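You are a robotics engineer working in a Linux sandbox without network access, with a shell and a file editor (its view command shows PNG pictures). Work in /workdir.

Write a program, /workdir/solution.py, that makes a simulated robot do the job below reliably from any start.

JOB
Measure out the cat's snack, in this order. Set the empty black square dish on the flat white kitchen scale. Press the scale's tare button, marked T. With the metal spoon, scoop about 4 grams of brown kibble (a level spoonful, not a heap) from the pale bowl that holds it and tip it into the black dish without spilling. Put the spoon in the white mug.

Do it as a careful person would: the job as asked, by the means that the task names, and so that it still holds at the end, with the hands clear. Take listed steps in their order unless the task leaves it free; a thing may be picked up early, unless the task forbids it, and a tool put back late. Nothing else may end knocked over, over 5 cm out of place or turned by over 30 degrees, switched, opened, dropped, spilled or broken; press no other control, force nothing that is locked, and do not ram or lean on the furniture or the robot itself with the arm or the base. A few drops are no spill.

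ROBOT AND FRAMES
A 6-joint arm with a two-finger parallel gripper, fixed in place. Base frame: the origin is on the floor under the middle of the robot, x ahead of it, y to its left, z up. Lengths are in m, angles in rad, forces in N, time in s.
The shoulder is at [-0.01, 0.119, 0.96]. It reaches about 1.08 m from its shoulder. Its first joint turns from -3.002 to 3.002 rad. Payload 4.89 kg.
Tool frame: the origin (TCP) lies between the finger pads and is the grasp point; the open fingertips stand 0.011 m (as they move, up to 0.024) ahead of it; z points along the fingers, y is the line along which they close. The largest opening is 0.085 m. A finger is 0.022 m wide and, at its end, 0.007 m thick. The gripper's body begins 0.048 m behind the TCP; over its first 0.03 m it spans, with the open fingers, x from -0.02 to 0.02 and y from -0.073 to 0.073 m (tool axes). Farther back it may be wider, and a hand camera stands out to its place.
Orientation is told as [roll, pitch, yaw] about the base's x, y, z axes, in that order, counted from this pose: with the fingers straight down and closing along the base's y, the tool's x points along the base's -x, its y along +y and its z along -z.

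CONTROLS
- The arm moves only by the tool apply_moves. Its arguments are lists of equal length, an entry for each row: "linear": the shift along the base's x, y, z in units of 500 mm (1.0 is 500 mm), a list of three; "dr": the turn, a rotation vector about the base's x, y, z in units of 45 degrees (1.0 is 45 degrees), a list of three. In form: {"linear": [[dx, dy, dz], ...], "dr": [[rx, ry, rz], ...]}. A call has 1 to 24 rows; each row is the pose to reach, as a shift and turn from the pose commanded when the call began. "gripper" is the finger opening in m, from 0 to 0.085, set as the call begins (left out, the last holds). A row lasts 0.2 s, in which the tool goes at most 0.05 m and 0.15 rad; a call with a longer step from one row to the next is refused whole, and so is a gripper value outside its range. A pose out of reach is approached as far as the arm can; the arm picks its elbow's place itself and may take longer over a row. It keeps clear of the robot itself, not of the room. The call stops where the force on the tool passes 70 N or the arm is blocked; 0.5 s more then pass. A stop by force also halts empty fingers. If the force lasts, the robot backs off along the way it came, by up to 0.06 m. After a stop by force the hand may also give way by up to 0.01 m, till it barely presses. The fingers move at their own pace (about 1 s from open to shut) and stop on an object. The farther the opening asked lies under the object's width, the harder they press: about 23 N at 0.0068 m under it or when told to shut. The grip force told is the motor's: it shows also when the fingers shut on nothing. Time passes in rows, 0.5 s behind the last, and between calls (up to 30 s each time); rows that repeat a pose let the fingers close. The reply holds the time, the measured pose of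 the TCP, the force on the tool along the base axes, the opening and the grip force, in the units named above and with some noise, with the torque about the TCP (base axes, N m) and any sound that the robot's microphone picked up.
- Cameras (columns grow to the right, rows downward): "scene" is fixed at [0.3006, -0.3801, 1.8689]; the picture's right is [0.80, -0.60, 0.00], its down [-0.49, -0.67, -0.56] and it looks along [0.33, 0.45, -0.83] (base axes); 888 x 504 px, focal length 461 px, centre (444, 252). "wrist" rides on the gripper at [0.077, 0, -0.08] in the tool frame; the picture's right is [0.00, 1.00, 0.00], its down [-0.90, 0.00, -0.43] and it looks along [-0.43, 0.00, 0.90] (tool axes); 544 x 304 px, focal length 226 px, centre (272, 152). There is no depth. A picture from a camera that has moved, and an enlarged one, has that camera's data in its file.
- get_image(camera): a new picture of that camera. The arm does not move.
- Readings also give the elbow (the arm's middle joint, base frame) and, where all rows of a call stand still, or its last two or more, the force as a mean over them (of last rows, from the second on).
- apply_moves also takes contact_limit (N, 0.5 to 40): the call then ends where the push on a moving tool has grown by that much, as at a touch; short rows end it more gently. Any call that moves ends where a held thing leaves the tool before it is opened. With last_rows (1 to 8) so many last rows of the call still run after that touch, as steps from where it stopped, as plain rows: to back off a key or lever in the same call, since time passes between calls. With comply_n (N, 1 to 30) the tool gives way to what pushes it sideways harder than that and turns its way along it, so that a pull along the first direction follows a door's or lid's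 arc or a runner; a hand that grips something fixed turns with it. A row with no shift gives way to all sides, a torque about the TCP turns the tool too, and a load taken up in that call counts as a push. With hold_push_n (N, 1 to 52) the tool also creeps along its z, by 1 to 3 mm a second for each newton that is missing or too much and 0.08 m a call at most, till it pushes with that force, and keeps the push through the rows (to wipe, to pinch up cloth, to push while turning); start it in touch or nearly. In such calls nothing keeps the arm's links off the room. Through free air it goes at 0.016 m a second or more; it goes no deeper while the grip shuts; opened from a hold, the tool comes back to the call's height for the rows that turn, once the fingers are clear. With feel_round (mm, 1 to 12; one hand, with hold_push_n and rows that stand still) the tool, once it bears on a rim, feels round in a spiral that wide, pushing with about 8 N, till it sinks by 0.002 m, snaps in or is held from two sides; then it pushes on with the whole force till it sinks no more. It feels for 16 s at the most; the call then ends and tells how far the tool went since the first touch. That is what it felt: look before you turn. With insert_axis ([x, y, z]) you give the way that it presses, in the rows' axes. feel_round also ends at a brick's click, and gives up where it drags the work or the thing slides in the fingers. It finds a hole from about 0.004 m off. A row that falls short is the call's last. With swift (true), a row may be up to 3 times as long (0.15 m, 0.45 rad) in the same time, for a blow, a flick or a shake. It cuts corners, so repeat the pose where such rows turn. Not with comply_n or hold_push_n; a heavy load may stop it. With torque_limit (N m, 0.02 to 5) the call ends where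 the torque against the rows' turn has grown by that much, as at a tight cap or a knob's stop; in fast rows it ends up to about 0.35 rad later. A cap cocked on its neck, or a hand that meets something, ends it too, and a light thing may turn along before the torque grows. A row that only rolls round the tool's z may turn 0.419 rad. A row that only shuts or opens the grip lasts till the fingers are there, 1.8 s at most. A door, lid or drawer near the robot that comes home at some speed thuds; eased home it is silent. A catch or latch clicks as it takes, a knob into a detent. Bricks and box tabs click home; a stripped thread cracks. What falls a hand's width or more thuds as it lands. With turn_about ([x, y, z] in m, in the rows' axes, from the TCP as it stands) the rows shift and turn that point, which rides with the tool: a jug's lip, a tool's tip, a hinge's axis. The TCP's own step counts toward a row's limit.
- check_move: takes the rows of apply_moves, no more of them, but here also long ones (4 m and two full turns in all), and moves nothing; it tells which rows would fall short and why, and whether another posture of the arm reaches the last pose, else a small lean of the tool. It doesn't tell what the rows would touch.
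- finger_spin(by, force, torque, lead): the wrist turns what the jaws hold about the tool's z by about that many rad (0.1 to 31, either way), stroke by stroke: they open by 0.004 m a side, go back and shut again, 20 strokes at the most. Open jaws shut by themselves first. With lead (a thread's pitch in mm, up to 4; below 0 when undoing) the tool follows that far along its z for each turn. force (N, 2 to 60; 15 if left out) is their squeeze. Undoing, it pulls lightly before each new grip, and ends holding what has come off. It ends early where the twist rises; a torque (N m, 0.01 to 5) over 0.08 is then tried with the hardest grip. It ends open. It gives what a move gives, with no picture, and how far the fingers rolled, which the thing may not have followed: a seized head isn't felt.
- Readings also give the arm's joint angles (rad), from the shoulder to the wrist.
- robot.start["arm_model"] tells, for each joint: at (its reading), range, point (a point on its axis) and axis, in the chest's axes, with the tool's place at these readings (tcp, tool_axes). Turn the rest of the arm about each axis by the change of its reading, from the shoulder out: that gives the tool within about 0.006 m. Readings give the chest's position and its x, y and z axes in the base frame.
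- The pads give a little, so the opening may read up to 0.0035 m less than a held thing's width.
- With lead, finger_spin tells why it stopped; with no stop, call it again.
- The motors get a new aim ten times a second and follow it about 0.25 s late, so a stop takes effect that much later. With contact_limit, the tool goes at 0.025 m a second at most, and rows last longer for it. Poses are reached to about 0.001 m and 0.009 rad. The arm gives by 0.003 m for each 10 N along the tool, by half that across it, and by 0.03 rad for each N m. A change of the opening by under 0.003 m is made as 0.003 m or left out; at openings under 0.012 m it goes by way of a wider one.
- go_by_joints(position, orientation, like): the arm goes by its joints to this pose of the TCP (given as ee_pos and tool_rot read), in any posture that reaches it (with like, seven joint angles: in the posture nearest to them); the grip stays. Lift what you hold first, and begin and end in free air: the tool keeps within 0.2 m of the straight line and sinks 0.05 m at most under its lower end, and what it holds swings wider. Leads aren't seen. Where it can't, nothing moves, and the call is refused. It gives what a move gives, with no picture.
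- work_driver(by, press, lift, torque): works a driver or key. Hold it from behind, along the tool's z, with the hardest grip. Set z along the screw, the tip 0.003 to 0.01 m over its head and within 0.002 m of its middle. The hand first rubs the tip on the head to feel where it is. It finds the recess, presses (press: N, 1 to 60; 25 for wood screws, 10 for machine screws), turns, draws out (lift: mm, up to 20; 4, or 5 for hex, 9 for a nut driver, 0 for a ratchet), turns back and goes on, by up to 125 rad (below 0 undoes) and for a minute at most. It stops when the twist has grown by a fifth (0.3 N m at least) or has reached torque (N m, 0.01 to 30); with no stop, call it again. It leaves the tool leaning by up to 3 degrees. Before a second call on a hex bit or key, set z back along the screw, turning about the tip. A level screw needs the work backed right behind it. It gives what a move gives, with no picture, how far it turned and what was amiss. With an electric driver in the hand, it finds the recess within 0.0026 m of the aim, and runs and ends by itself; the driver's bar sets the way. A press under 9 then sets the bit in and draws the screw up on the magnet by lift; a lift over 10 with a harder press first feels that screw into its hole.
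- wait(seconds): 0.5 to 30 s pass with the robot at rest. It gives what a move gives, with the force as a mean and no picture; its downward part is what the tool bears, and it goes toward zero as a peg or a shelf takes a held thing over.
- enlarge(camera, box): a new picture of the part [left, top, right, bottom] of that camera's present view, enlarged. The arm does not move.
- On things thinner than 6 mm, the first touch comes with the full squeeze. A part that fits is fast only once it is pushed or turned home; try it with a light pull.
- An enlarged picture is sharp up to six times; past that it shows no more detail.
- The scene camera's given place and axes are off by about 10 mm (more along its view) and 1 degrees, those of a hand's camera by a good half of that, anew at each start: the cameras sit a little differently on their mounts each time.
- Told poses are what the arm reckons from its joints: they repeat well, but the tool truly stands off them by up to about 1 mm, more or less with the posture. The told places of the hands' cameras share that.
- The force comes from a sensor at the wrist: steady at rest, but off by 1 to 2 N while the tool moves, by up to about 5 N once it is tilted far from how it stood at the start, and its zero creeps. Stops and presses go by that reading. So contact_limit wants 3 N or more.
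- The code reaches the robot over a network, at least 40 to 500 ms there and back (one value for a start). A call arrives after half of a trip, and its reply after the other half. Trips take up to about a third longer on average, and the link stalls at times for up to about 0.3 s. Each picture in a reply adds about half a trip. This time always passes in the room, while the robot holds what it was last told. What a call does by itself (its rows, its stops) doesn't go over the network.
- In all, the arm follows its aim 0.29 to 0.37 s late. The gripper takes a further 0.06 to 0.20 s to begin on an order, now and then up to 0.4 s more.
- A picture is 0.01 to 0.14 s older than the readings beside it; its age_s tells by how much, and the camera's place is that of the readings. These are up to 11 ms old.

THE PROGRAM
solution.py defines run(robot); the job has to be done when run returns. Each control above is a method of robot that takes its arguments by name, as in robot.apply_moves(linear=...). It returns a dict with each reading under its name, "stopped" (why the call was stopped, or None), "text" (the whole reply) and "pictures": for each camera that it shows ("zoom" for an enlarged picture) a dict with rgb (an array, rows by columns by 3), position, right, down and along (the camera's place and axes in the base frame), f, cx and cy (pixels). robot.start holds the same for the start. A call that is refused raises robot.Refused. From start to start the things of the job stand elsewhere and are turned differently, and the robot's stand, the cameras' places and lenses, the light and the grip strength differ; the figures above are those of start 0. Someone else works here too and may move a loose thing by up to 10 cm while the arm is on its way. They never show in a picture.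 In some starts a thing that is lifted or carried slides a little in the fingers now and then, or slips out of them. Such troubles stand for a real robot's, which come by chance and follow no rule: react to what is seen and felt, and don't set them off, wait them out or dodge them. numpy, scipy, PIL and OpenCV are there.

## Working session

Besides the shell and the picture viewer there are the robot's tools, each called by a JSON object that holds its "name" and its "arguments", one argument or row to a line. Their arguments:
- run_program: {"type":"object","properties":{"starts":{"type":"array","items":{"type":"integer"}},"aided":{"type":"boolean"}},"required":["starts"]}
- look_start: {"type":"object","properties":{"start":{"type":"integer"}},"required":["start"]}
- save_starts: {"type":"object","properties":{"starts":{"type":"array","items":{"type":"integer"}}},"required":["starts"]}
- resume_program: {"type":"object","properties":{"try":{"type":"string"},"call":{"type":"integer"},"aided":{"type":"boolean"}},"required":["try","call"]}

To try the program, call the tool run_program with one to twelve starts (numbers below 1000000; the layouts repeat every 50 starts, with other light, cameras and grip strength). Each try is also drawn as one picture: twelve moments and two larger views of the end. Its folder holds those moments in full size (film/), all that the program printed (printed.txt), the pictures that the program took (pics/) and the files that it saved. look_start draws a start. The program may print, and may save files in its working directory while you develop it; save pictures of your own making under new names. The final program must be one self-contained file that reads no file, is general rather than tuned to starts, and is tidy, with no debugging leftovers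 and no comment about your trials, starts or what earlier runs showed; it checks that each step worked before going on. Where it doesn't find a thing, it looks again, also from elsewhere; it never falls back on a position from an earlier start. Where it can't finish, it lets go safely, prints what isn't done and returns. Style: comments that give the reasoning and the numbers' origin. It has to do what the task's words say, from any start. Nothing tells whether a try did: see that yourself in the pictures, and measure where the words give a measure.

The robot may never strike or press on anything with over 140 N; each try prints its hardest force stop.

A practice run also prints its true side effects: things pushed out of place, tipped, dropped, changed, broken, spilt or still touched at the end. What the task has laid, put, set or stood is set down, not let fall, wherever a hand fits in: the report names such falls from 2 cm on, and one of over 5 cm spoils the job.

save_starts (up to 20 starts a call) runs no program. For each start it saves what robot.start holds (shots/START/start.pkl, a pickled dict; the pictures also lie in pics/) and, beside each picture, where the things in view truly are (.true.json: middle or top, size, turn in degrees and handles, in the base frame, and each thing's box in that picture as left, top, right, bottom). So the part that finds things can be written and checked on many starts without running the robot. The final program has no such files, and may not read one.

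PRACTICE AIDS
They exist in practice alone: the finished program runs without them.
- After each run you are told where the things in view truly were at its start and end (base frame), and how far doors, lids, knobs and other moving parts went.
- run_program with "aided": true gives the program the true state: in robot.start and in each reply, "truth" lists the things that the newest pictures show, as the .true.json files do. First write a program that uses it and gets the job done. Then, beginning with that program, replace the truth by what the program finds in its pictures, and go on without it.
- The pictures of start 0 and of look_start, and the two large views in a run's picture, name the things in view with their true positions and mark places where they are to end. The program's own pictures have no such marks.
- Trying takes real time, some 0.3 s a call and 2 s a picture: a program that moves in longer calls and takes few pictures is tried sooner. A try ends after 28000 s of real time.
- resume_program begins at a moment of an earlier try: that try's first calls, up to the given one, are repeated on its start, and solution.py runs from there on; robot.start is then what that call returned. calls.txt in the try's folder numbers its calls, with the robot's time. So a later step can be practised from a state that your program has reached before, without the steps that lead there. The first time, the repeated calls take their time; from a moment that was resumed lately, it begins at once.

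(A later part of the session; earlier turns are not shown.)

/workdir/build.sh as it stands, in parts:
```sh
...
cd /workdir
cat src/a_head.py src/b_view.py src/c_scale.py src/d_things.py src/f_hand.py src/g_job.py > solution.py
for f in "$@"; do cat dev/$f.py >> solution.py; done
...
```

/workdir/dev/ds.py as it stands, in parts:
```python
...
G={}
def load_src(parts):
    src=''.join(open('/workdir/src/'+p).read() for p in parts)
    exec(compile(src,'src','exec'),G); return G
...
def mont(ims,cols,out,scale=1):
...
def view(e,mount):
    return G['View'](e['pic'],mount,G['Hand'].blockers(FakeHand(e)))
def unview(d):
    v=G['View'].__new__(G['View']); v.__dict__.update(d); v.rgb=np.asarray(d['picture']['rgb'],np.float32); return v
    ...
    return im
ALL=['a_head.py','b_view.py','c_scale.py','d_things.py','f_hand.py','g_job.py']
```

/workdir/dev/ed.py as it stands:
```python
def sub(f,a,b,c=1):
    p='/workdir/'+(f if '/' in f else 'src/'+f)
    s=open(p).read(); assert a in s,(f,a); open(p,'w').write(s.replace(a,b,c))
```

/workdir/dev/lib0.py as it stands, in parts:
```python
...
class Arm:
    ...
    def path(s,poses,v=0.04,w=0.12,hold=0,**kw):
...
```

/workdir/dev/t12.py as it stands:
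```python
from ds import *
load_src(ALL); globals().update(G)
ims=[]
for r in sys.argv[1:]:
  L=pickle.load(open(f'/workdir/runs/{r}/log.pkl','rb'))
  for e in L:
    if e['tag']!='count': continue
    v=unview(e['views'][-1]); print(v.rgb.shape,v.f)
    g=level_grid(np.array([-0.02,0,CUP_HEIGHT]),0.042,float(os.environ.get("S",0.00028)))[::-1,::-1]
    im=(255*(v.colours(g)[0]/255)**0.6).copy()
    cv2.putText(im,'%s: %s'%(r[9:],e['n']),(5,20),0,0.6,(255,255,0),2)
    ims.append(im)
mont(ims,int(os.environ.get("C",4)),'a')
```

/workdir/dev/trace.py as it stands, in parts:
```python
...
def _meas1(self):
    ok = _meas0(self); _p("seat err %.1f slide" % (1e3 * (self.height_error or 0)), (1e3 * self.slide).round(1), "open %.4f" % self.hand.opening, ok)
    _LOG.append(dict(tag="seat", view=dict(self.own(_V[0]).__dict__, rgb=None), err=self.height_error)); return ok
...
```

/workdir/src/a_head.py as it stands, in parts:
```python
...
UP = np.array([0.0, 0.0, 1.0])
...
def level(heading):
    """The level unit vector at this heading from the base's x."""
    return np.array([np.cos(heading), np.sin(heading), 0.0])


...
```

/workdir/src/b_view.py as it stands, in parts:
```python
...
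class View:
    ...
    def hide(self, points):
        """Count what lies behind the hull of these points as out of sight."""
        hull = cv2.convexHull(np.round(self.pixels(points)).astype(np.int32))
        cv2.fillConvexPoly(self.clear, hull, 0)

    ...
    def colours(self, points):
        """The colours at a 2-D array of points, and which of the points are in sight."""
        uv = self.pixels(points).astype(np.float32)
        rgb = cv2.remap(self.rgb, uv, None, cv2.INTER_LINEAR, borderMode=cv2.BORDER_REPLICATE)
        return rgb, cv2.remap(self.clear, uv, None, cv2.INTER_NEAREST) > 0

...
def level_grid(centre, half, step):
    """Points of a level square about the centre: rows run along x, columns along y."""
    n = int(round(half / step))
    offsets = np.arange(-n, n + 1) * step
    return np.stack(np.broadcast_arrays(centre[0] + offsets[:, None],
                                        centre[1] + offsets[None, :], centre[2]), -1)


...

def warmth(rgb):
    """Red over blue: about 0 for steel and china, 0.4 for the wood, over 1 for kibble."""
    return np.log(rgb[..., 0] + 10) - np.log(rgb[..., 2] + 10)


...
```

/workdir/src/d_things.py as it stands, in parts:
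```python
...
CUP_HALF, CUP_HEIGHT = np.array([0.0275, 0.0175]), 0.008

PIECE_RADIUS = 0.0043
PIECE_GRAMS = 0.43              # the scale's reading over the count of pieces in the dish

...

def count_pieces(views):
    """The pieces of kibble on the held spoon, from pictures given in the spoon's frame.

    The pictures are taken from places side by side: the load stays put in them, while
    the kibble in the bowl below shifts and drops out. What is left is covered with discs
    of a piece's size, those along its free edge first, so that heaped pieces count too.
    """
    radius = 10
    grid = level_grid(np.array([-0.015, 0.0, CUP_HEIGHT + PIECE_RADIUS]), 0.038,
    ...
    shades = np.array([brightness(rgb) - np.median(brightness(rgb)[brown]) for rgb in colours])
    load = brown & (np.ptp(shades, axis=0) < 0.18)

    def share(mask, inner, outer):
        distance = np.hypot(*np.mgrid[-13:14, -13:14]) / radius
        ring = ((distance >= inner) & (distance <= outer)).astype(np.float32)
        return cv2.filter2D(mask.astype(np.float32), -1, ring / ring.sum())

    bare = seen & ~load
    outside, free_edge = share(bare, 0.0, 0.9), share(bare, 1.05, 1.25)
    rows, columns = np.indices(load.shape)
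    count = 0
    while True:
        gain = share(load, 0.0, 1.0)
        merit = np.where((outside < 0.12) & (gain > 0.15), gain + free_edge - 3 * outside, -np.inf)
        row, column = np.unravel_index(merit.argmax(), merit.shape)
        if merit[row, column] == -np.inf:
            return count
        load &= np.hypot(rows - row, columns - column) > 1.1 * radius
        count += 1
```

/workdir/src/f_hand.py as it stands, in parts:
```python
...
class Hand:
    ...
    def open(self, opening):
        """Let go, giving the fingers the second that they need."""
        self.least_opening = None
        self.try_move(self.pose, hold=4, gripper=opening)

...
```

{"name": "run_program", "arguments": {
  "starts": [2,3,5,6,16]
}}

```text
start 2: the program ran to its end; ended at 225 s after 123 calls; force stops 0; side effects: none; picture: runs/020_start2/film.png
truly, at the start (base frame, m): feeder dish middle [0.596, -0.134, 0.932], turned 93.0 degrees; kitchen scale pan top [0.668, -0.31, 0.928], turned -90.0 degrees; kitchen scale tare button middle [0.564, -0.365, 0.929], slid to -0.0 (shut 0.0, open 0.002); dessert spoon middle [0.659, 0.316, 0.914], turned -143.0 degrees; cat bowl middle [0.62, 0.02, 0.932], turned 2.0 degrees; mug middle [0.816, 0.274, 0.96], turned -120.0 degrees; kitchen scale middle [0.65, -0.31, 0.919], turned -90.0 degrees; microwave door middle [0.798, -0.409, 1.046], turned to 0.0 degrees (shut 0.0, open 100.0); chocolate gift box middle [0.66, -0.54, 0.942], turned -94.0 degrees; frother lid middle [0.785, -0.15, 1.098], turned -110.0 degrees; match box middle [0.87, -0.29, 1.184], turned -10.0 degrees
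truly, at the end (base frame, m): feeder dish middle [0.596, -0.134, 0.932], turned 93.0 degrees; kitchen scale pan top [0.668, -0.31, 0.928], turned -90.0 degrees; kitchen scale tare button middle [0.564, -0.365, 0.929], slid to -0.0 (shut 0.0, open 0.002); dessert spoon middle [0.654, 0.32, 0.914], turned -143.0 degrees; cat bowl middle [0.62, 0.016, 0.932], turned 2.0 degrees; mug middle [0.816, 0.274, 0.96], turned -120.0 degrees; small tray middle [0.835, 0.31, 0.916], turned -85.0 degrees; kettle middle [0.852, 0.141, 1.024], turned 125.0 degrees; kettle lid middle [0.868, 0.118, 1.125], turned to -0.0 degrees (shut 0.0, open 82.0); kettle switch middle [0.918, 0.216, 0.948], turned to 0.0 degrees (shut 0.0, open 14.0); kettle base middle [0.87, 0.115, 0.921], turned 125.0 degrees; kitchen roll middle [1.025, 0.385, 1.025], turned -90.0 degrees; dish brush middle [0.86, 0.61, 0.928], turned -20.0 degrees
truly, parts that move: kitchen scale tare button slides from 0 (shut) to 2 (open) mm: -0 at the start, -0 to -0 on the way, -0 at the end; microwave door turns from 0 (shut) to 100 (open) degrees: 0 at the start, 0 to 0 on the way, 0 at the end; kettle lid turns from 0 (shut) to 82 (open) degrees: -0 at the start, -0 to -0 on the way, -0 at the end; milk frother start button slides from 0 (shut) to 2 (open) mm: -0 at the start, -0 to -0 on the way, -0 at the end; washing machine soap drawer slides from 0 (shut) to 200 (open) mm: 0 at the start, 0 to 0 on the way, 0 at the end; microwave power dial turns from 0 (shut) to 180 (open) degrees: 180 at the start, 180 to 180 on the way, 180 at the end; microwave timer dial turns from 0 (shut) to 300 (open) degrees: 0 at the start, 0 to 0 on the way, 0 at the end; microwave turntable turns from 0 (shut) to 90 (open) degrees: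 0 at the start, 0 to 0 on the way, 0 at the end
Not done: setting the dish on the scale; taring the scale; measuring out 4 g of kibble; putting the spoon in the mug. The scale last showed 0 g.
counts []

start 3: the program ran to its end; ended at 216 s after 122 calls; force stops 0; side effects: none; picture: runs/020_start3/film.png
truly, at the start (base frame, m): feeder dish middle [0.564, -0.173, 0.932], turned -32.0 degrees; kitchen scale pan top [0.618, -0.36, 0.928], turned -90.0 degrees; kitchen scale tare button middle [0.514, -0.415, 0.929], slid to -0.0 (shut 0.0, open 0.002); dessert spoon middle [0.567, 0.205, 0.914], turned 126.0 degrees; cat bowl middle [0.526, 0.029, 0.932], turned -101.0 degrees; mug middle [0.766, 0.224, 0.96], turned -120.0 degrees; frother lid middle [0.735, -0.2, 1.098], turned -110.0 degrees; frothing jug middle [0.743, -0.178, 1.022], turned -110.0 degrees; milk frother start button middle [0.677, -0.179, 0.941], slid to -0.0 (shut 0.0, open 0.002); kitchen scale middle [0.6, -0.36, 0.919], turned -90.0 degrees; match box middle [0.82, -0.34, 1.184], turned -10.0 degrees; milk frother middle [0.735, -0.2, 0.939], turned -110.0 degrees; microwave door middle [0.748, -0.459, 1.046], turned to 0.0 degrees (shut 0.0, open 100.0); kettle lid middle [0.818, 0.068, 1.125], turned to -0.0 degrees (shut 0.0, open 82.0)
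truly, at the end (base frame, m): feeder dish middle [0.564, -0.173, 0.932], turned -32.0 degrees; kitchen scale pan top [0.618, -0.36, 0.928], turned -90.0 degrees; kitchen scale tare button middle [0.514, -0.415, 0.929], slid to -0.0 (shut 0.0, open 0.002); dessert spoon middle [0.574, 0.209, 0.914], turned 126.0 degrees; cat bowl middle [0.526, 0.027, 0.932], turned -100.0 degrees; mug middle [0.766, 0.224, 0.96], turned -120.0 degrees; small tray middle [0.785, 0.26, 0.916], turned -85.0 degrees; kettle middle [0.802, 0.091, 1.024], turned 125.0 degrees; kettle lid middle [0.818, 0.068, 1.125], turned to -0.0 degrees (shut 0.0, open 82.0); dishwasher start button middle [0.427, 0.224, 0.761], slid to -0.0 (shut 0.0, open 0.002); kettle base middle [0.82, 0.065, 0.921], turned 125.0 degrees; kettle switch middle [0.868, 0.166, 0.948], turned to 0.0 degrees (shut 0.0, open 14.0); washing machine soap drawer middle [0.599, 0.011, 0.758], slid to 0.0 (shut 0.0, open 0.2); dishwasher program dial middle [0.418, 0.472, 0.767], turned to 0.0 degrees (shut 0.0, open 240.0); frothing jug middle [0.743, -0.178, 1.022], turned -110.0 degrees; frother lid middle [0.735, -0.2, 1.098], turned -110.0 degrees
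truly, parts that move: kitchen scale tare button slides from 0 (shut) to 2 (open) mm: -0 at the start, -0 to -0 on the way, -0 at the end; milk frother start button slides from 0 (shut) to 2 (open) mm: -0 at the start, -0 to -0 on the way, -0 at the end; microwave door turns from 0 (shut) to 100 (open) degrees: 0 at the start, 0 to 0 on the way, 0 at the end; kettle lid turns from 0 (shut) to 82 (open) degrees: -0 at the start, -0 to -0 on the way, -0 at the end; kettle switch turns from 0 (shut) to 14 (open) degrees: 0 at the start, 0 to 0 on the way, 0 at the end; washing machine soap drawer slides from 0 (shut) to 200 (open) mm: 0 at the start, 0 to 0 on the way, 0 at the end; washing machine program dial turns from 0 (shut) to 315 (open) degrees: 0 at the start, 0 to 0 on the way, 0 at the end; microwave turntable turns from 0 (shut) to 90 (open) degrees: 0 at the start, 0 to 0 on the way, 0 at the end
Not done: setting the dish on the scale; taring the scale; measuring out 4 g of kibble; putting the spoon in the mug. The scale last showed 0 g.
counts []

start 5: the program ran to its end; ended at 213 s after 112 calls; force stops 0; side effects: none; picture: runs/020_start5/film.png
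truly, at the start (base frame, m): feeder dish middle [0.583, -0.023, 0.932], turned 99.0 degrees; kitchen scale pan top [0.618, -0.26, 0.928], turned -90.0 degrees; kitchen scale tare button middle [0.514, -0.315, 0.929], slid to -0.0 (shut 0.0, open 0.002); dessert spoon middle [0.51, 0.403, 0.914], turned -179.0 degrees; cat bowl middle [0.556, 0.148, 0.932], turned 130.0 degrees; mug middle [0.766, 0.324, 0.96], turned -120.0 degrees
truly, at the end (base frame, m): feeder dish middle [0.583, -0.023, 0.932], turned 99.0 degrees; kitchen scale pan top [0.618, -0.26, 0.928], turned -90.0 degrees; kitchen scale tare button middle [0.514, -0.315, 0.929], slid to -0.0 (shut 0.0, open 0.002); dessert spoon middle [0.509, 0.406, 0.914], turned -179.0 degrees; cat bowl middle [0.556, 0.139, 0.932], turned 130.0 degrees; mug middle [0.766, 0.324, 0.96], turned -120.0 degrees; small tray middle [0.785, 0.36, 0.916], turned -85.0 degrees; dishwasher program dial middle [0.418, 0.572, 0.767], turned to 0.0 degrees (shut 0.0, open 240.0); kettle middle [0.802, 0.191, 1.024], turned 125.0 degrees; kettle lid middle [0.818, 0.168, 1.125], turned to -0.0 degrees (shut 0.0, open 82.0); kettle switch middle [0.868, 0.266, 0.948], turned to 0.0 degrees (shut 0.0, open 14.0); kettle base middle [0.82, 0.165, 0.921], turned 125.0 degrees
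truly, parts that move: kitchen scale tare button slides from 0 (shut) to 2 (open) mm: -0 at the start, -0 to -0 on the way, -0 at the end; kettle lid turns from 0 (shut) to 82 (open) degrees: -0 at the start, -0 to -0 on the way, -0 at the end; kettle switch turns from 0 (shut) to 14 (open) degrees: 0 at the start, 0 to 0 on the way, 0 at the end; milk frother start button slides from 0 (shut) to 2 (open) mm: -0 at the start, -0 to -0 on the way, -0 at the end; microwave door turns from 0 (shut) to 100 (open) degrees: 0 at the start, 0 to 0 on the way, 0 at the end; microwave power dial turns from 0 (shut) to 180 (open) degrees: 180 at the start, 180 to 180 on the way, 180 at the end; microwave timer dial turns from 0 (shut) to 300 (open) degrees: 0 at the start, 0 to 0 on the way, 0 at the end; microwave turntable turns from 0 (shut) to 90 (open) degrees: 0 at the start, 0 to 0 on the way, 0 at the end
Not done: setting the dish on the scale; taring the scale; measuring out 4 g of kibble; putting the spoon in the mug. The scale last showed 0 g.
counts []

start 6: the program ran to its end; ended at 202 s after 114 calls; force stops 0; side effects: none; picture: runs/020_start6/film.png
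truly, at the start (base frame, m): feeder dish middle [0.586, -0.148, 0.932], turned 92.0 degrees; kitchen scale pan top [0.668, -0.31, 0.928], turned -90.0 degrees; kitchen scale tare button middle [0.564, -0.365, 0.929], slid to -0.0 (shut 0.0, open 0.002); dessert spoon middle [0.687, 0.199, 0.914], turned 2.0 degrees; cat bowl middle [0.578, 0.032, 0.932], turned -1.0 degrees; mug middle [0.816, 0.274, 0.96], turned -120.0 degrees
truly, at the end (base frame, m): feeder dish middle [0.586, -0.148, 0.932], turned 92.0 degrees; kitchen scale pan top [0.668, -0.31, 0.928], turned -90.0 degrees; kitchen scale tare button middle [0.564, -0.365, 0.929], slid to -0.0 (shut 0.0, open 0.002); dessert spoon middle [0.687, 0.195, 0.914], turned 2.0 degrees; cat bowl middle [0.578, 0.027, 0.932], turned -1.0 degrees; mug middle [0.816, 0.274, 0.96], turned -120.0 degrees; kettle middle [0.852, 0.141, 1.024], turned 125.0 degrees; kettle lid middle [0.868, 0.118, 1.125], turned to -0.0 degrees (shut 0.0, open 82.0); small tray middle [0.835, 0.31, 0.916], turned -85.0 degrees; kettle base middle [0.87, 0.115, 0.921], turned 125.0 degrees; kettle switch middle [0.918, 0.216, 0.948], turned to 0.0 degrees (shut 0.0, open 14.0); washing machine soap drawer middle [0.649, 0.061, 0.758], slid to 0.0 (shut 0.0, open 0.2); milk frother start button middle [0.727, -0.129, 0.941], slid to -0.0 (shut 0.0, open 0.002); frothing jug middle [0.793, -0.128, 1.022], turned -110.0 degrees; frother lid middle [0.785, -0.15, 1.098], turned -110.0 degrees; kitchen roll middle [1.025, 0.385, 1.025], turned -90.0 degrees
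truly, parts that move: kitchen scale tare button slides from 0 (shut) to 2 (open) mm: -0 at the start, -0 to -0 on the way, -0 at the end; kettle lid turns from 0 (shut) to 82 (open) degrees: -0 at the start, -0 to -0 on the way, -0 at the end; milk frother start button slides from 0 (shut) to 2 (open) mm: -0 at the start, -0 to -0 on the way, -0 at the end; washing machine soap drawer slides from 0 (shut) to 200 (open) mm: 0 at the start, 0 to 0 on the way, 0 at the end; microwave door turns from 0 (shut) to 100 (open) degrees: 0 at the start, 0 to 0 on the way, 0 at the end; microwave power dial turns from 0 (shut) to 180 (open) degrees: 180 at the start, 180 to 180 on the way, 180 at the end; microwave timer dial turns from 0 (shut) to 300 (open) degrees: 0 at the start, 0 to 0 on the way, 0 at the end; microwave turntable turns from 0 (shut) to 90 (open) degrees: 0 at the start, 0 to 0 on the way, 0 at the end
Not done: setting the dish on the scale; taring the scale; measuring out 4 g of kibble; putting the spoon in the mug. The scale last showed 0 g.
counts []

start 16: the program ran to its end; ended at 251 s after 124 calls; force stops 0; side effects: none; picture: runs/020_start16/film.png
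truly, at the start (base frame, m): feeder dish middle [0.612, -0.144, 0.932], turned 100.0 degrees; kitchen scale pan top [0.668, -0.31, 0.928], turned -90.0 degrees; kitchen scale tare button middle [0.564, -0.365, 0.929], slid to -0.0 (shut 0.0, open 0.002); dessert spoon middle [0.577, 0.384, 0.914], turned -35.0 degrees; cat bowl middle [0.629, 0.04, 0.932], turned -96.0 degrees; mug middle [0.816, 0.274, 0.96], turned -120.0 degrees
truly, at the end (base frame, m): feeder dish middle [0.612, -0.144, 0.932], turned 100.0 degrees; kitchen scale pan top [0.668, -0.31, 0.928], turned -90.0 degrees; kitchen scale tare button middle [0.564, -0.365, 0.929], slid to -0.0 (shut 0.0, open 0.002); dessert spoon middle [0.568, 0.372, 0.914], turned -35.0 degrees; cat bowl middle [0.629, 0.04, 0.932], turned -96.0 degrees; mug middle [0.816, 0.274, 0.96], turned -120.0 degrees; small tray middle [0.835, 0.31, 0.916], turned -85.0 degrees; dishwasher program dial middle [0.468, 0.522, 0.767], turned to 0.0 degrees (shut 0.0, open 240.0); kettle middle [0.852, 0.141, 1.024], turned 125.0 degrees; short glass middle [0.73, 0.73, 0.946], turned -90.0 degrees; dish brush middle [0.86, 0.61, 0.928], turned -20.0 degrees; kettle lid middle [0.868, 0.118, 1.125], turned to -0.0 degrees (shut 0.0, open 82.0); kettle base middle [0.87, 0.115, 0.921], turned 125.0 degrees; kitchen roll middle [1.025, 0.385, 1.025], turned -90.0 degrees; washing machine soap drawer middle [0.649, 0.061, 0.758], slid to 0.0 (shut 0.0, open 0.2)
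truly, parts that move: kitchen scale tare button slides from 0 (shut) to 2 (open) mm: -0 at the start, -0 to -0 on the way, -0 at the end; kettle lid turns from 0 (shut) to 82 (open) degrees: -0 at the start, -0 to -0 on the way, -0 at the end; milk frother start button slides from 0 (shut) to 2 (open) mm: -0 at the start, -0 to -0 on the way, -0 at the end; washing machine soap drawer slides from 0 (shut) to 200 (open) mm: 0 at the start, 0 to 0 on the way, 0 at the end; microwave door turns from 0 (shut) to 100 (open) degrees: 0 at the start, 0 to 0 on the way, 0 at the end; washing machine power button slides from 0 (shut) to 2 (open) mm: -0 at the start, -0 to -0 on the way, -0 at the end; microwave power dial turns from 0 (shut) to 180 (open) degrees: 180 at the start, 180 to 180 on the way, 180 at the end; washing machine program dial turns from 0 (shut) to 315 (open) degrees: 0 at the start, 0 to 0 on the way, 0 at the end
Not done: setting the dish on the scale; taring the scale; measuring out 4 g of kibble; putting the spoon in the mug. The scale last showed 0 g.
counts []
```

```bash
cd /workdir && for s in 2 3 5 6 16; do echo "== $s"; grep -E "seat|stop" runs/020_start$s/trace.txt | sed 's/stopped in row [0-9]*: the force on the tool changed by as much as was asked; the commanded pos*/touch/; s/seat err//; s/open //' | tr -s ' ' | tr '\n' ';' | cut -c1-1100; echo; done; cd dev; C=8 S=0.00045 python t12.py 020_start2 020_start3 020_start5 020_start6 020_start16 >/dev/null
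```

```text
== 2
 54.2 stop: touch [0.6643 0.3068 0.9357] [ 0.2 -0.2 0.2]; 56.8 1.7 slide [0.6 0.3 0. ] 0.0094 True; 62.5 1.7 slide [ 0.8 0.2 -0. ] 0.0094 True; 67.1 stop: touch [0.6182 0.0092 0.9793] [0. 0.6 0. ]; 73.2 1.8 slide [ 0. -0.2 0. ] 0.0086 True; 75.3 1.8 slide [ 0.1 -0.2 -0. ] 0.0086 True; 77.9 1.8 slide [ 0.1 -0.4 0.4] 0.0086 True; 93.7 1.8 slide [-1.8 -0.4 -0.6] 0.0086 True; 109.2 1.8 slide [-6.6 -0.4 -1.8] 0.0083 True; 123.4 1.8 slide [-6.6 -0.4 -1.8] 0.0083 True; 137.7 1.8 slide [-6.5 -0.4 -2. ] 0.0083 True; 153.7 1.8 slide [-8.7 -0.4 -2.5] 0.0083 True; 169.3 1.8 slide [-8.6 -0.4 -2.6] 0.0083 True; 185.0 1.8 slide [-11.8 -0.4 -3.3] 0.0079 False; 189.6 stop: touch [ 0.6191 -0.0046 0.9682] [ 0.3 1. -1. ]; 195.6 2.2 slide [ 0.4 -0.5 0. ] 0.0086 True; 200.0 2.2 slide [-3.4 -0.4 -1.6] 0.0083 True; 221.8 stop: touch [0.6647 0.3067 0.936 ] [ 0.4 -0.4 0.5];

== 3
 47.8 stop: touch [0.5597 0.1993 0.9357] [-0.1 -0.2 0.3]; 49.9 0.5 slide [ 1.1 -0.1 0. ] 0.0092 True; 55.5 0.5 slide [ 1.2 -0.1 1.1] 0.0092 True; 59.8 stop: touch [0.5254 0.0205 0.9802] [0.1 0.4 0.7]; 66.2 -0.3 slide [-5.7 0.2 0. ] 0.0085 True; 68.3 -0.3 slide [-5.5 0.2 -0.5] 0.0085 True; 70.7 -0.3 slide [-5.5 0.2 0.2] 0.0085 True; 86.5 -0.3 slide [-5.5 0.2 0.2] 0.0085 True; 101.9 -0.3 slide [-7.7 0.3 -0.2] 0.0085 True; 116.2 -0.3 slide [-11.5 0.2 -0.8] 0.0079 False; 120.5 stop: touch [0.5257 0.0088 0.9686] [-0.5 0.4 0.5]; 126.6 -0.7 slide [0. 0.2 0. ] 0.0088 True; 130.8 -0.7 slide [0.2 0.1 0.4] 0.0088 True; 144.9 -0.7 slide [0.2 0.2 0.7] 0.0088 True; 160.8 -0.7 slide [0.2 0.2 0.6] 0.0088 True; 176.1 -0.7 slide [-3.8 0.2 -0.3] 0.0085 True; 191.6 -0.7 slide [-3.9 0.2 -0.3] 0.0085 True; 212.7 stop: touch [0.5589 0.199 0.9392] [-0.9 -0.3 -0.4];

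== 5
 50.9 stop: touch [0.5093 0.3928 0.9357] [-0.9 -0.4 0.2]; 53.5 0.4 slide [0.2 0.4 0. ] 0.0092 True; 58.9 0.4 slide [0.2 0.3 0.9] 0.0092 True; 63.7 stop: touch [0.5545 0.1377 0.979 ] [-0.1 -0.6 0.9]; 70.1 0.3 slide [-0.3 -0.1 0. ] 0.0087 True; 72.5 0.3 slide [-0.2 -0. -0.1] 0.0087 True; 75.0 0.3 slide [-0.6 -0. 0.5] 0.0087 True; 91.5 0.3 slide [-0.6 0.3 2.2] 0.0087 True; 107.8 0.3 slide [-0.7 0.2 0.3] 0.0087 True; 123.0 0.3 slide [-2. 0.4 2.5] 0.0087 True; 138.1 0.3 slide [-1.1 0.3 0. ] 0.0087 True; 154.8 0.3 slide [-0.9 0.3 0.2] 0.0087 True; 170.9 0.3 slide [-1.1 0.3 0.6] 0.0087 True; 187.2 0.3 slide [-1.1 0.3 0.5] 0.0087 True; 209.1 stop: touch [0.5096 0.3919 0.9359] [ 0.2 -0.3 0.7];

== 6
 48.5 stop: touch [0.6865 0.2086 0.9356] [-0.1 -0.2 1. ]; 51.0 1.2 slide [ 0.3 -0.1 0. ] 0.0092 True; 60.2 1.2 slide [ 0.3 -0. 0.1] 0.0092 True; 64.3 stop: touch [0.5781 0.0226 0.9791] [0.8 0. 0.7]; 69.9 1.3 slide [-0.4 0.3 0. ] 0.0088 True; 71.8 1.3 slide [-0.4 0.2 0.1] 0.0088 True; 73.9 1.3 slide [-0.3 0.2 0.6] 0.0088 True; 88.6 1.3 slide [-0.3 0.2 0.4] 0.0088 True; 104.0 1.3 slide [-0.4 0.2 0.5] 0.0088 True; 117.0 1.3 slide [-0.3 0.1 0.5] 0.0088 True; 130.0 1.3 slide [-0.2 0.2 0.6] 0.0088 True; 146.5 1.3 slide [-0.4 0.1 0.6] 0.0088 True; 160.6 1.3 slide [-0.3 0.1 0.5] 0.0088 True; 174.8 1.3 slide [-0.3 0.2 0.3] 0.0088 True; 199.0 stop: touch [0.6866 0.2089 0.9372] [-0.1 -0.4 -0.6];

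== 16
 54.7 stop: touch [0.5832 0.3926 0.9354] [0.4 0.2 0.8]; 57.5 0.9 slide [ 0.8 -0.2 0. ] 0.0092 True; 68.8 0.9 slide [ 0.7 -0.1 0.4] 0.0092 True; 74.1 stop: touch [0.6278 0.0304 0.9792] [ 0.4 -0.4 0. ]; 81.4 0.6 slide [ 0.1 -0.1 0. ] 0.0088 True; 84.0 0.6 slide [ 0.1 -0.1 -0.1] 0.0088 True; 86.7 0.6 slide [ 0.3 -0.1 0.6] 0.0088 True; 104.2 0.6 slide [ 0.1 -0. 1. ] 0.0088 True; 121.1 0.6 slide [ 0.1 -0. 0.9] 0.0088 True; 136.6 0.6 slide [ 0. -0. 1.1] 0.0088 True; 152.4 0.6 slide [-6.8 -0.1 -0.5] 0.0084 True; 169.7 0.6 slide [-10.9 -0.1 -1.7] 0.0079 False; 174.9 stop: touch [0.628 0.0202 0.9674] [ 0.6 -0.3 -0.7]; 181.1 0.7 slide [0.4 0.1 0. ] 0.0088 True; 186.0 0.7 slide [0.5 0. 0.3] 0.0088 True; 202.7 0.7 slide [ 0.5 -0.1 0.3] 0.0088 True; 219.4 0.7 slide [ 0.5 -0.1 0. ] 0.0088 True; 247.7 stop: touch [0.5831 0.3921 0.9386] [0.6 0.1 0. ];
```

View /workdir/view/a.png

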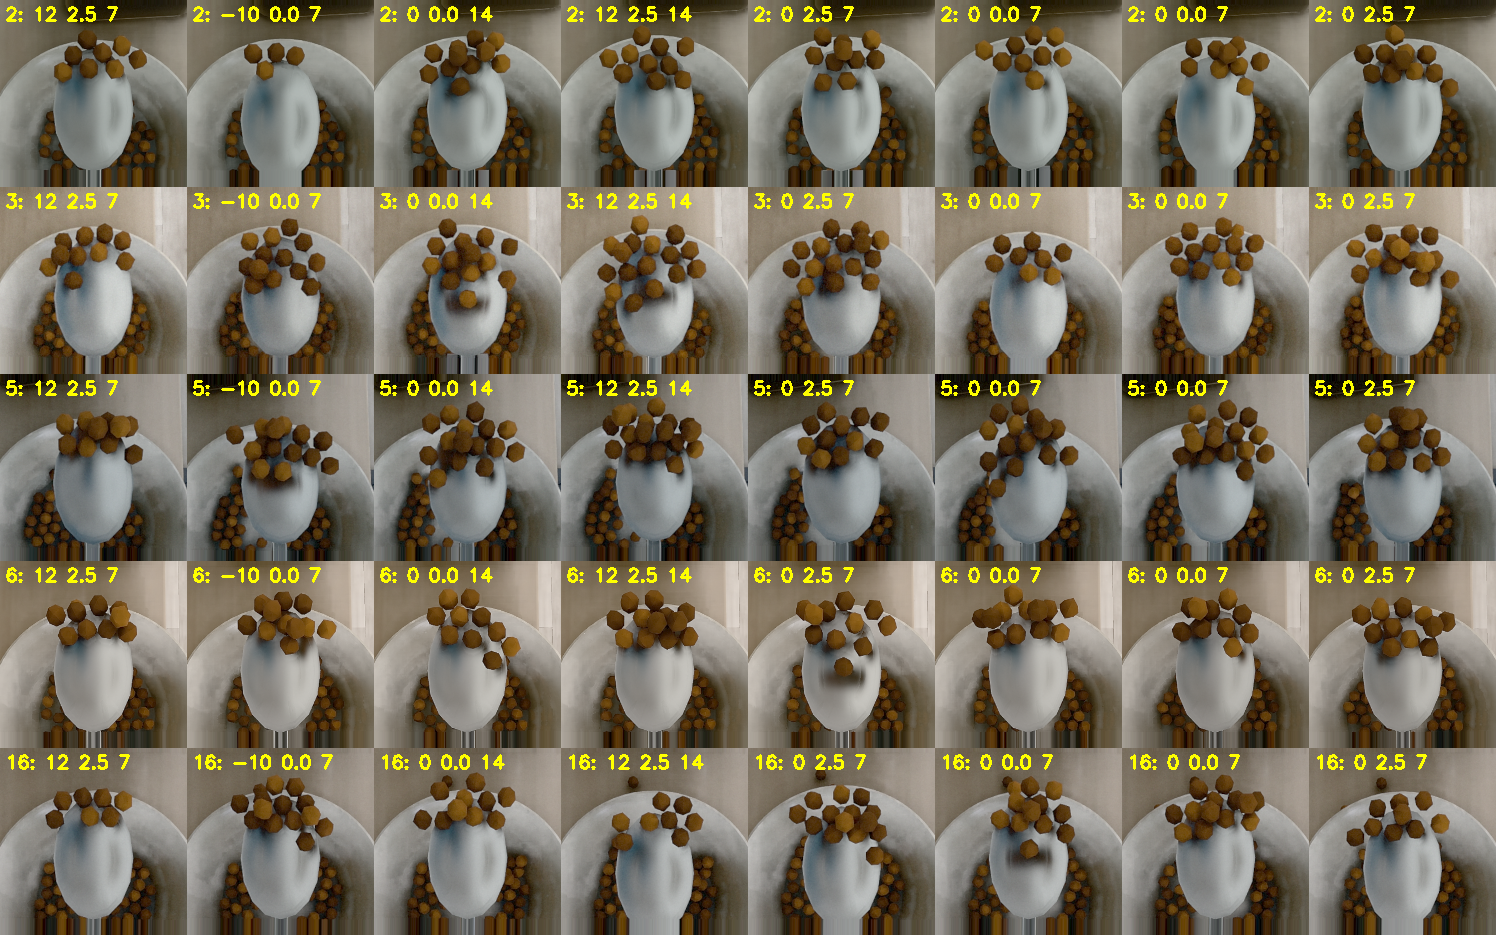

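```bash
cd /workdir && python - <<'E'
s=open('src/d_things.py').read()
s=s[:s.index('def count_pieces')]+'''def count_pieces(view):
    """The pieces of kibble on the held spoon, from a picture given in the spoon's frame.

    What is brown is covered with discs of a piece's size, those along its free edge
    first, so that pieces which lie on top of others count too.
    """
    radius = 10
    grid = level_grid(np.array([-0.015, 0.0, CUP_HEIGHT + PIECE_RADIUS]), 0.038,
                      PIECE_RADIUS / radius)
    rgb, seen = view.colours(grid)
    in_cup = np.linalg.norm(grid[..., :2] / CUP_HALF + (1, 0), axis=-1) < 0.95
    seen |= in_cup
    warm = warmth(cv2.GaussianBlur(rgb, (0, 0), 0.8))
    steel, kibble = np.percentile(warm[in_cup], 30), np.percentile(warm[seen], 99)
    # Beside steel, wood is up to 0.45 warmer and kibble 1.1 to 1.5.
    load = seen & (warm > steel + max(0.5 * (kibble - steel), 0.55))

    def share(mask, inner, outer):
        distance = np.hypot(*np.mgrid[-13:14, -13:14]) / radius
        ring = ((distance >= inner) & (distance <= outer)).astype(np.float32)
        return cv2.filter2D(mask.astype(np.float32), -1, ring / ring.sum())

    bare = seen & ~load
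    outside, free_edge = share(bare, 0.0, 0.9), share(bare, 1.05, 1.25)
    rows, columns = np.indices(load.shape)
    count = 0
    while True:
        gain = share(load, 0.0, 1.0)
        merit = np.where((outside < 0.12) & (gain > 0.15), gain + free_edge - 3 * outside, -np.inf)
        row, column = np.unravel_index(merit.argmax(), merit.shape)
        if merit[row, column] == -np.inf:
            return count
        load &= np.hypot(rows - row, columns - column) > 1.1 * radius
        count += 1
'''
open('src/d_things.py','w').write(s)
E
cd dev; cat > t15.py <<'E'
from ds import *
import re
src=''.join(open('/workdir/src/'+p).read() for p in ALL).replace("        count += 1\n","        count += 1; DBG.append((row,column))\n").replace("    bare = seen & ~load\n","    bare = seen & ~load; DBG[:]=[(rgb,load.copy(),seen,steel,kibble)]\n")
G['DBG']=[]; exec(compile(src,'s','exec'),G); globals().update(G)
ims=[]
for r in sys.argv[1:]:
  L=pickle.load(open(f'/workdir/runs/{r}/log.pkl','rb')); out=[]
  for e in L:
    if e['tag']!='count': continue
    v=unview(e['views'][-1])
    if 'raw' in e:
        raw=unview(e['raw']); raw.hide(e['bowl']+np.array([0.05*level(a)+0.011*UP for a in np.arange(0,6.28,0.2)])); v.clear=raw.clear
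    n=count_pieces(v); rgb,load,seen,st,kb=DBG[0]; out.append('%d(%.2f)'%(n,kb-st))
    if n>int(os.environ.get('MAX',99)): continue
    k=1.7; im=cv2.resize(255*(rgb/255)**0.55,None,fx=k,fy=k,interpolation=cv2.INTER_CUBIC)
    cv2.drawContours(im,cv2.findContours(cv2.resize((~seen).astype(np.uint8),im.shape[:2]),cv2.RETR_LIST,cv2.CHAIN_APPROX_NONE)[0],-1,(255,0,0),1)
    for a,b in DBG[1:]: cv2.circle(im,(int(b*k),int(a*k)),2,(0,255,0),-1)
    im=im[::-1,::-1][:200,25:-25].copy(); cv2.putText(im,'%s:%d'%(r[9:],n),(3,18),0,0.6,(255,255,0),2); ims.append(im)
  print(r,' '.join(out))
mont(ims,6,'a')
E
MAX=12 python t15.py 020_start2 020_start3 020_start5 020_start6 020_start16
```

```text
020_start2 6(1.80) 2(1.66) 8(1.74) 6(1.76) 7(1.72) 6(1.84) 4(1.81) 7(1.76)
020_start3 5(1.83) 5(1.72) 8(1.88) 8(1.83) 7(1.81) 2(1.80) 3(1.87) 8(1.92)
020_start5 8(1.76) 5(1.77) 8(1.76) 11(1.76) 6(1.74) 10(1.71) 7(1.79) 8(1.76)
020_start6 7(1.71) 9(1.79) 7(1.79) 8(1.75) 8(1.78) 10(1.79) 6(1.77) 10(1.76)
020_start16 5(1.76) 9(1.81) 5(1.81) 2(1.77) 9(1.77) 8(1.78) 11(1.75) 3(1.69)
```

View /workdir/view/a.png

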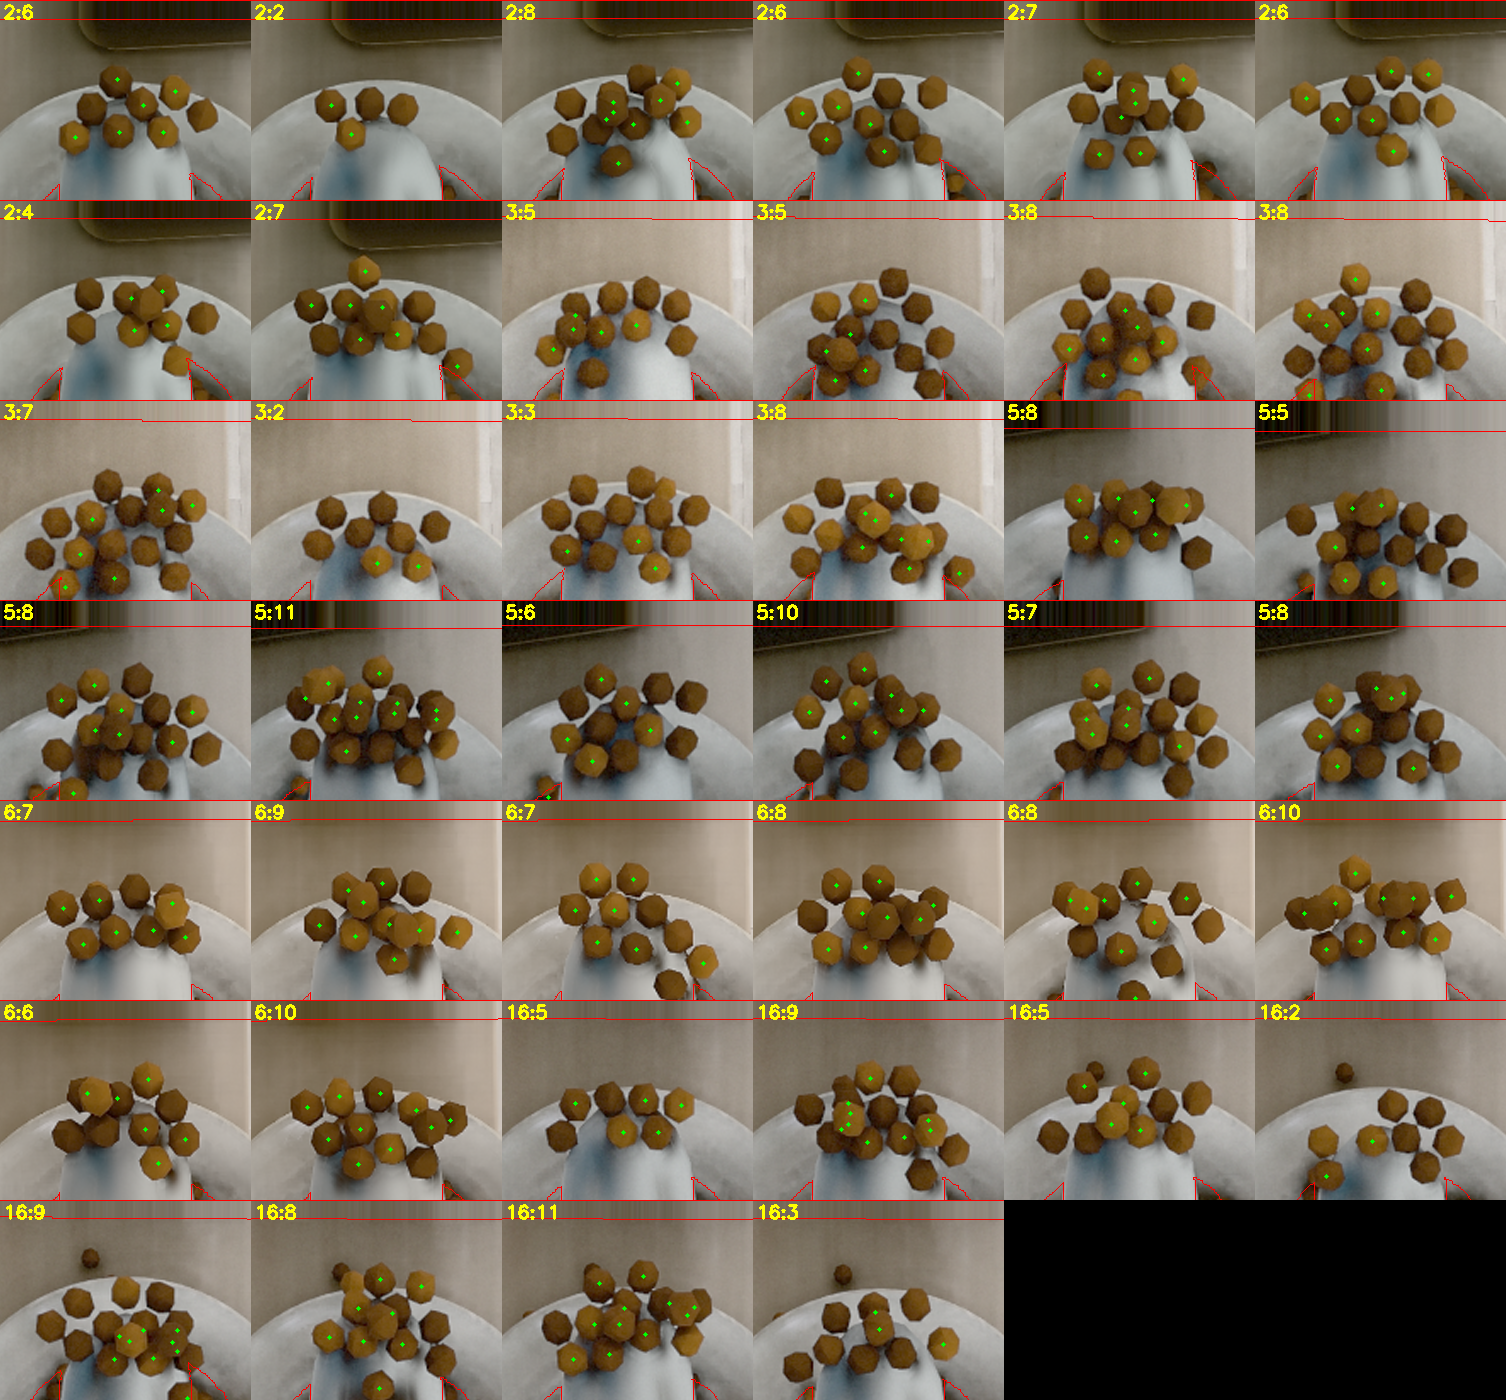

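```bash
cd /workdir/dev && cat > t16.py <<'E'
from ds import *
src0=''.join(open('/workdir/src/'+p).read() for p in ALL)
eye={2:[8,4,12,11,12,11,9,13],3:[11,14,16,17,17,8,14,15],5:[11,15,16,17,14,15,16,15],6:[10,12,11,13,12,13,10,12],16:[7,15,10,7,15,13,15,9]}
exec(compile(src0,'s','exec'),G); globals().update(G)
V=[]
for s in eye:
  L=[e for e in pickle.load(open(f'/workdir/runs/020_start{s}/log.pkl','rb')) if e['tag']=='count']
  for e,n in zip(L,eye[s]):
    v=unview(e['views'][-1]); raw=unview(e['raw']); raw.hide(e['bowl']+np.array([0.05*level(a)+0.011*UP for a in np.arange(0,6.28,0.2)])); v.clear=raw.clear
    V.append((v,n))
  g=level_grid(np.array([-0.015,0,0.0123]),0.038,0.00043); w=warmth(cv2.GaussianBlur(v.colours(g)[0],(0,0),0.8))
  inc=np.linalg.norm(g[...,:2]/CUP_HALF+(1,0),axis=-1)<0.95
  wood=(g[...,0]>0.004)&(g[...,0]<0.015)&(abs(g[...,1])>0.03)
  print(s,'steel %.2f wood %.2f..%.2f'%(np.percentile(w[inc],30),*np.percentile(w[wood],[50,99])),'kibble',np.percentile(w[w>np.percentile(w[wood],99)+0.25],[10,25,50,90]).round(2))
for th in (0.33,0.38,0.43):
 for rad in (0.0036,0.0038,0.004):
  for gain in (0.1,0.15,0.22):
    src=src0.replace('max(0.5 * (kibble - steel), 0.55)','max(%g * (kibble - steel), 0.55)'%th).replace('PIECE_RADIUS / radius','%g / radius'%rad).replace('gain > 0.15','gain > %g'%gain)
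    H={}; exec(compile(src,'s','exec'),H)
    d=np.array([H['count_pieces'](v)-n for v,n in V]); small=np.array([n<=12 for v,n in V])
    print(th,rad,gain,'all %.2f±%.2f'%(d.mean(),d.std()),'small %.2f±%.2f'%(d[small].mean(),d[small].std()),d[small].min(),d[small].max())
E
python t16.py
```

```text
2 steel -0.03 wood 0.32..0.65 kibble [1.02 1.17 1.39 1.67]
3 steel -0.04 wood 0.23..0.42 kibble [0.83 1.09 1.4  1.81]
5 steel -0.08 wood 0.14..0.67 kibble [1.02 1.14 1.36 1.66]
6 steel 0.07 wood 0.35..0.55 kibble [0.87 0.97 1.32 1.72]
16 steel -0.02 wood 0.26..0.41 kibble [0.76 0.96 1.26 1.64]
0.33 0.0036 0.1 all 7.67±5.53 small 9.85±5.61 0 21
0.33 0.0036 0.15 all 5.60±5.12 small 7.55±5.19 -1 18
0.33 0.0036 0.22 all 4.05±4.34 small 5.85±4.45 -1 15
0.33 0.0038 0.1 all 4.97±5.07 small 6.90±5.37 -1 17
0.33 0.0038 0.15 all 3.73±4.64 small 5.70±4.95 -1 16
0.33 0.0038 0.22 all 2.88±4.23 small 4.65±4.54 -1 14
0.33 0.004 0.1 all 3.62±4.57 small 5.75±4.68 -1 14
0.33 0.004 0.15 all 2.77±4.07 small 4.60±4.19 -1 13
0.33 0.004 0.22 all 1.77±3.67 small 3.75±3.77 -1 12
0.38 0.0036 0.1 all 4.10±3.36 small 5.30±3.12 0 10
0.38 0.0036 0.15 all 2.70±2.90 small 3.90±2.72 -1 7
0.38 0.0036 0.22 all 1.38±2.32 small 2.45±2.29 -1 6
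0.38 0.0038 0.1 all 2.12±2.79 small 3.45±2.60 -1 7
0.38 0.0038 0.15 all 1.27±2.45 small 2.45±2.16 -1 7
0.38 0.0038 0.22 all 0.42±2.10 small 1.60±2.15 -1 6
0.38 0.004 0.1 all 1.00±2.50 small 2.20±2.27 -1 6
0.38 0.004 0.15 all 0.45±2.22 small 1.75±2.00 -1 6
0.38 0.004 0.22 all -0.10±2.05 small 1.15±1.90 -1 5
0.43 0.0036 0.1 all 1.82±1.90 small 2.05±1.72 -1 5
0.43 0.0036 0.15 all 0.78±1.71 small 1.15±1.46 -1 5
0.43 0.0036 0.22 all -0.12±0.95 small 0.25±0.89 -1 2
0.43 0.0038 0.1 all 0.12±1.21 small 0.65±1.11 -1 2
0.43 0.0038 0.15 all -0.38±0.97 small 0.15±0.85 -1 1
0.43 0.0038 0.22 all -0.72±1.02 small -0.10±0.94 -2 1
0.43 0.004 0.1 all -0.60±1.22 small -0.10±0.83 -1 1
0.43 0.004 0.15 all -0.95±1.20 small -0.20±0.87 -2 1
0.43 0.004 0.22 all -1.12±1.21 small -0.40±0.86 -2 1
```

```bash
cd /workdir && python - <<'E'
import sys; sys.path.insert(0,'dev')
from ed import sub
sub('b_view.py','''def warmth(rgb):
    """Red over blue: about 0 for steel and china, 0.4 for the wood, over 1 for kibble."""
    return np.log(rgb[..., 0] + 10) - np.log(rgb[..., 2] + 10)''','''def warmth(rgb, added=10):
    """Red over blue: about 0 for steel and china, 0.4 for the wood, over 1 for kibble."""
    return np.log(rgb[..., 0] + added) - np.log(rgb[..., 2] + added)''')
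sub('d_things.py','''    in_cup = np.linalg.norm(grid[..., :2] / CUP_HALF + (1, 0), axis=-1) < 0.95
    seen |= in_cup
    warm = warmth(cv2.GaussianBlur(rgb, (0, 0), 0.8))
    steel, kibble = np.percentile(warm[in_cup], 30), np.percentile(warm[seen], 99)
    # Beside steel, wood is up to 0.45 warmer and kibble 1.1 to 1.5.
    load = seen & (warm > steel + max(0.5 * (kibble - steel), 0.55))
''','''    in_cup, in_reach = (np.linalg.norm((grid[..., :2] + (CUP_HALF[0], 0)) / (CUP_HALF + margin),
                                       axis=-1) < 1 for margin in (-0.001, OVERHANG))
    seen |= in_cup
    warm = warmth(cv2.GaussianBlur(rgb, (0, 0), 0.8), added=3)
    # Wood in shadow is up to 0.8 warmer than the steel, the darkest pieces 1.3.
    load = seen & in_reach & (warm > np.percentile(warm[in_cup], 30) + 0.95)
''')
sub('d_things.py','PIECE_RADIUS = 0.0043\n','PIECE_RADIUS = 0.0038\nOVERHANG = 0.02                 # how far a load can stand out past the cup\'s rim\n')
sub('d_things.py','CUP_HEIGHT + PIECE_RADIUS]), 0.038','0.012]), 0.038')
s=open('dev/t16.py').read()
s=s[:s.index('for th in')].replace("0.8))\n  inc","0.8),3)\n  inc")+'''for th in (0.75,0.85,0.95,1.05,1.15):
 for rad in (0.0036,0.0038,0.004):
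  for gain in (0.1,0.15):
    src=src0.replace('30) + 0.95','30) + %g'%th).replace('PIECE_RADIUS / radius','%g / radius'%rad).replace('gain > 0.15','gain > %g'%gain)
    H={}; exec(compile(src,'s','exec'),H)
    d=np.array([H['count_pieces'](v)-n for v,n in V]); small=np.array([n<=12 for v,n in V])
    print(th,rad,gain,'all %.2f±%.2f'%(d.mean(),d.std()),'small %.2f±%.2f'%(d[small].mean(),d[small].std()),d[small].min(),d[small].max())
'''
open('dev/t16.py','w').write(s)
E
cd dev; python t16.py
```

```text
2 steel -0.03 wood 0.35..0.96 kibble [1.29 1.47 1.99 2.37]
3 steel -0.04 wood 0.24..0.46 kibble [1.01 1.51 2.01 2.46]
5 steel -0.09 wood 0.22..1.07 kibble [1.49 1.7  1.97 2.36]
6 steel 0.07 wood 0.38..0.62 kibble [0.98 1.22 1.83 2.46]
16 steel -0.02 wood 0.28..0.46 kibble [0.92 1.29 1.86 2.34]
0.75 0.0036 0.1 all 6.50±4.18 small 7.30±4.03 0 15
0.75 0.0036 0.15 all 4.72±3.58 small 5.45±3.44 -1 12
0.75 0.0038 0.1 all 3.92±3.62 small 4.85±3.71 -1 12
0.75 0.0038 0.15 all 2.55±2.94 small 3.60±3.01 -1 9
0.75 0.004 0.1 all 2.65±3.28 small 3.80±3.33 -1 10
0.75 0.004 0.15 all 1.75±2.76 small 2.75±2.68 -1 8
0.85 0.0036 0.1 all 4.78±3.23 small 5.50±3.17 0 12
0.85 0.0036 0.15 all 3.12±2.84 small 4.00±2.95 -1 11
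0.85 0.0038 0.1 all 2.65±2.95 small 3.40±3.12 -1 9
0.85 0.0038 0.15 all 1.52±2.46 small 2.45±2.62 -1 8
0.85 0.004 0.1 all 1.70±2.69 small 2.65±2.89 -1 9
0.85 0.004 0.15 all 0.93±2.43 small 1.85±2.59 -1 8
0.95 0.0036 0.1 all 3.83±2.91 small 4.45±2.85 0 12
0.95 0.0036 0.15 all 2.23±2.40 small 2.80±2.42 -1 7
0.95 0.0038 0.1 all 1.82±2.75 small 2.75±2.98 -1 10
0.95 0.0038 0.15 all 1.05±2.30 small 1.85±2.33 -1 7
0.95 0.004 0.1 all 1.02±2.35 small 1.95±2.38 -1 8
0.95 0.004 0.15 all 0.30±2.19 small 1.20±2.04 -1 6
1.05 0.0036 0.1 all 3.02±2.68 small 3.65±2.61 0 9
1.05 0.0036 0.15 all 1.65±2.29 small 2.30±2.22 -1 7
1.05 0.0038 0.1 all 1.12±2.11 small 1.85±2.08 -1 6
1.05 0.0038 0.15 all 0.68±1.98 small 1.45±1.88 -1 5
1.05 0.004 0.1 all 0.50±2.17 small 1.15±2.15 -1 5
1.05 0.004 0.15 all -0.05±2.00 small 0.75±1.95 -1 5
1.15 0.0036 0.1 all 1.98±2.10 small 2.45±1.94 -1 7
1.15 0.0036 0.15 all 1.07±1.78 small 1.60±1.69 -1 5
1.15 0.0038 0.1 all 0.68±1.78 small 1.30±1.79 -1 6
1.15 0.0038 0.15 all 0.15±1.48 small 0.80±1.44 -1 5
1.15 0.004 0.1 all -0.12±1.58 small 0.60±1.43 -1 4
1.15 0.004 0.15 all -0.50±1.53 small 0.25±1.37 -1 4
```

```bash
cd /workdir/dev; sed -i 's/DBG\[:\]=\[(rgb,load.copy(),seen,steel,kibble)\]/DBG[:]=[(rgb,load.copy(),seen,0,0)]/; s/cv2.resize((~seen)/cv2.resize((load)/' t15.py; python t15.py 020_start2 020_start5 020_start6
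```

```text
020_start2 15(0.00) 9(0.00) 16(0.00) 15(0.00) 15(0.00) 14(0.00) 15(0.00) 18(0.00)
020_start5 14(0.00) 18(0.00) 18(0.00) 22(0.00) 14(0.00) 15(0.00) 16(0.00) 16(0.00)
020_start6 10(0.00) 13(0.00) 10(0.00) 13(0.00) 11(0.00) 13(0.00) 11(0.00) 13(0.00)
```

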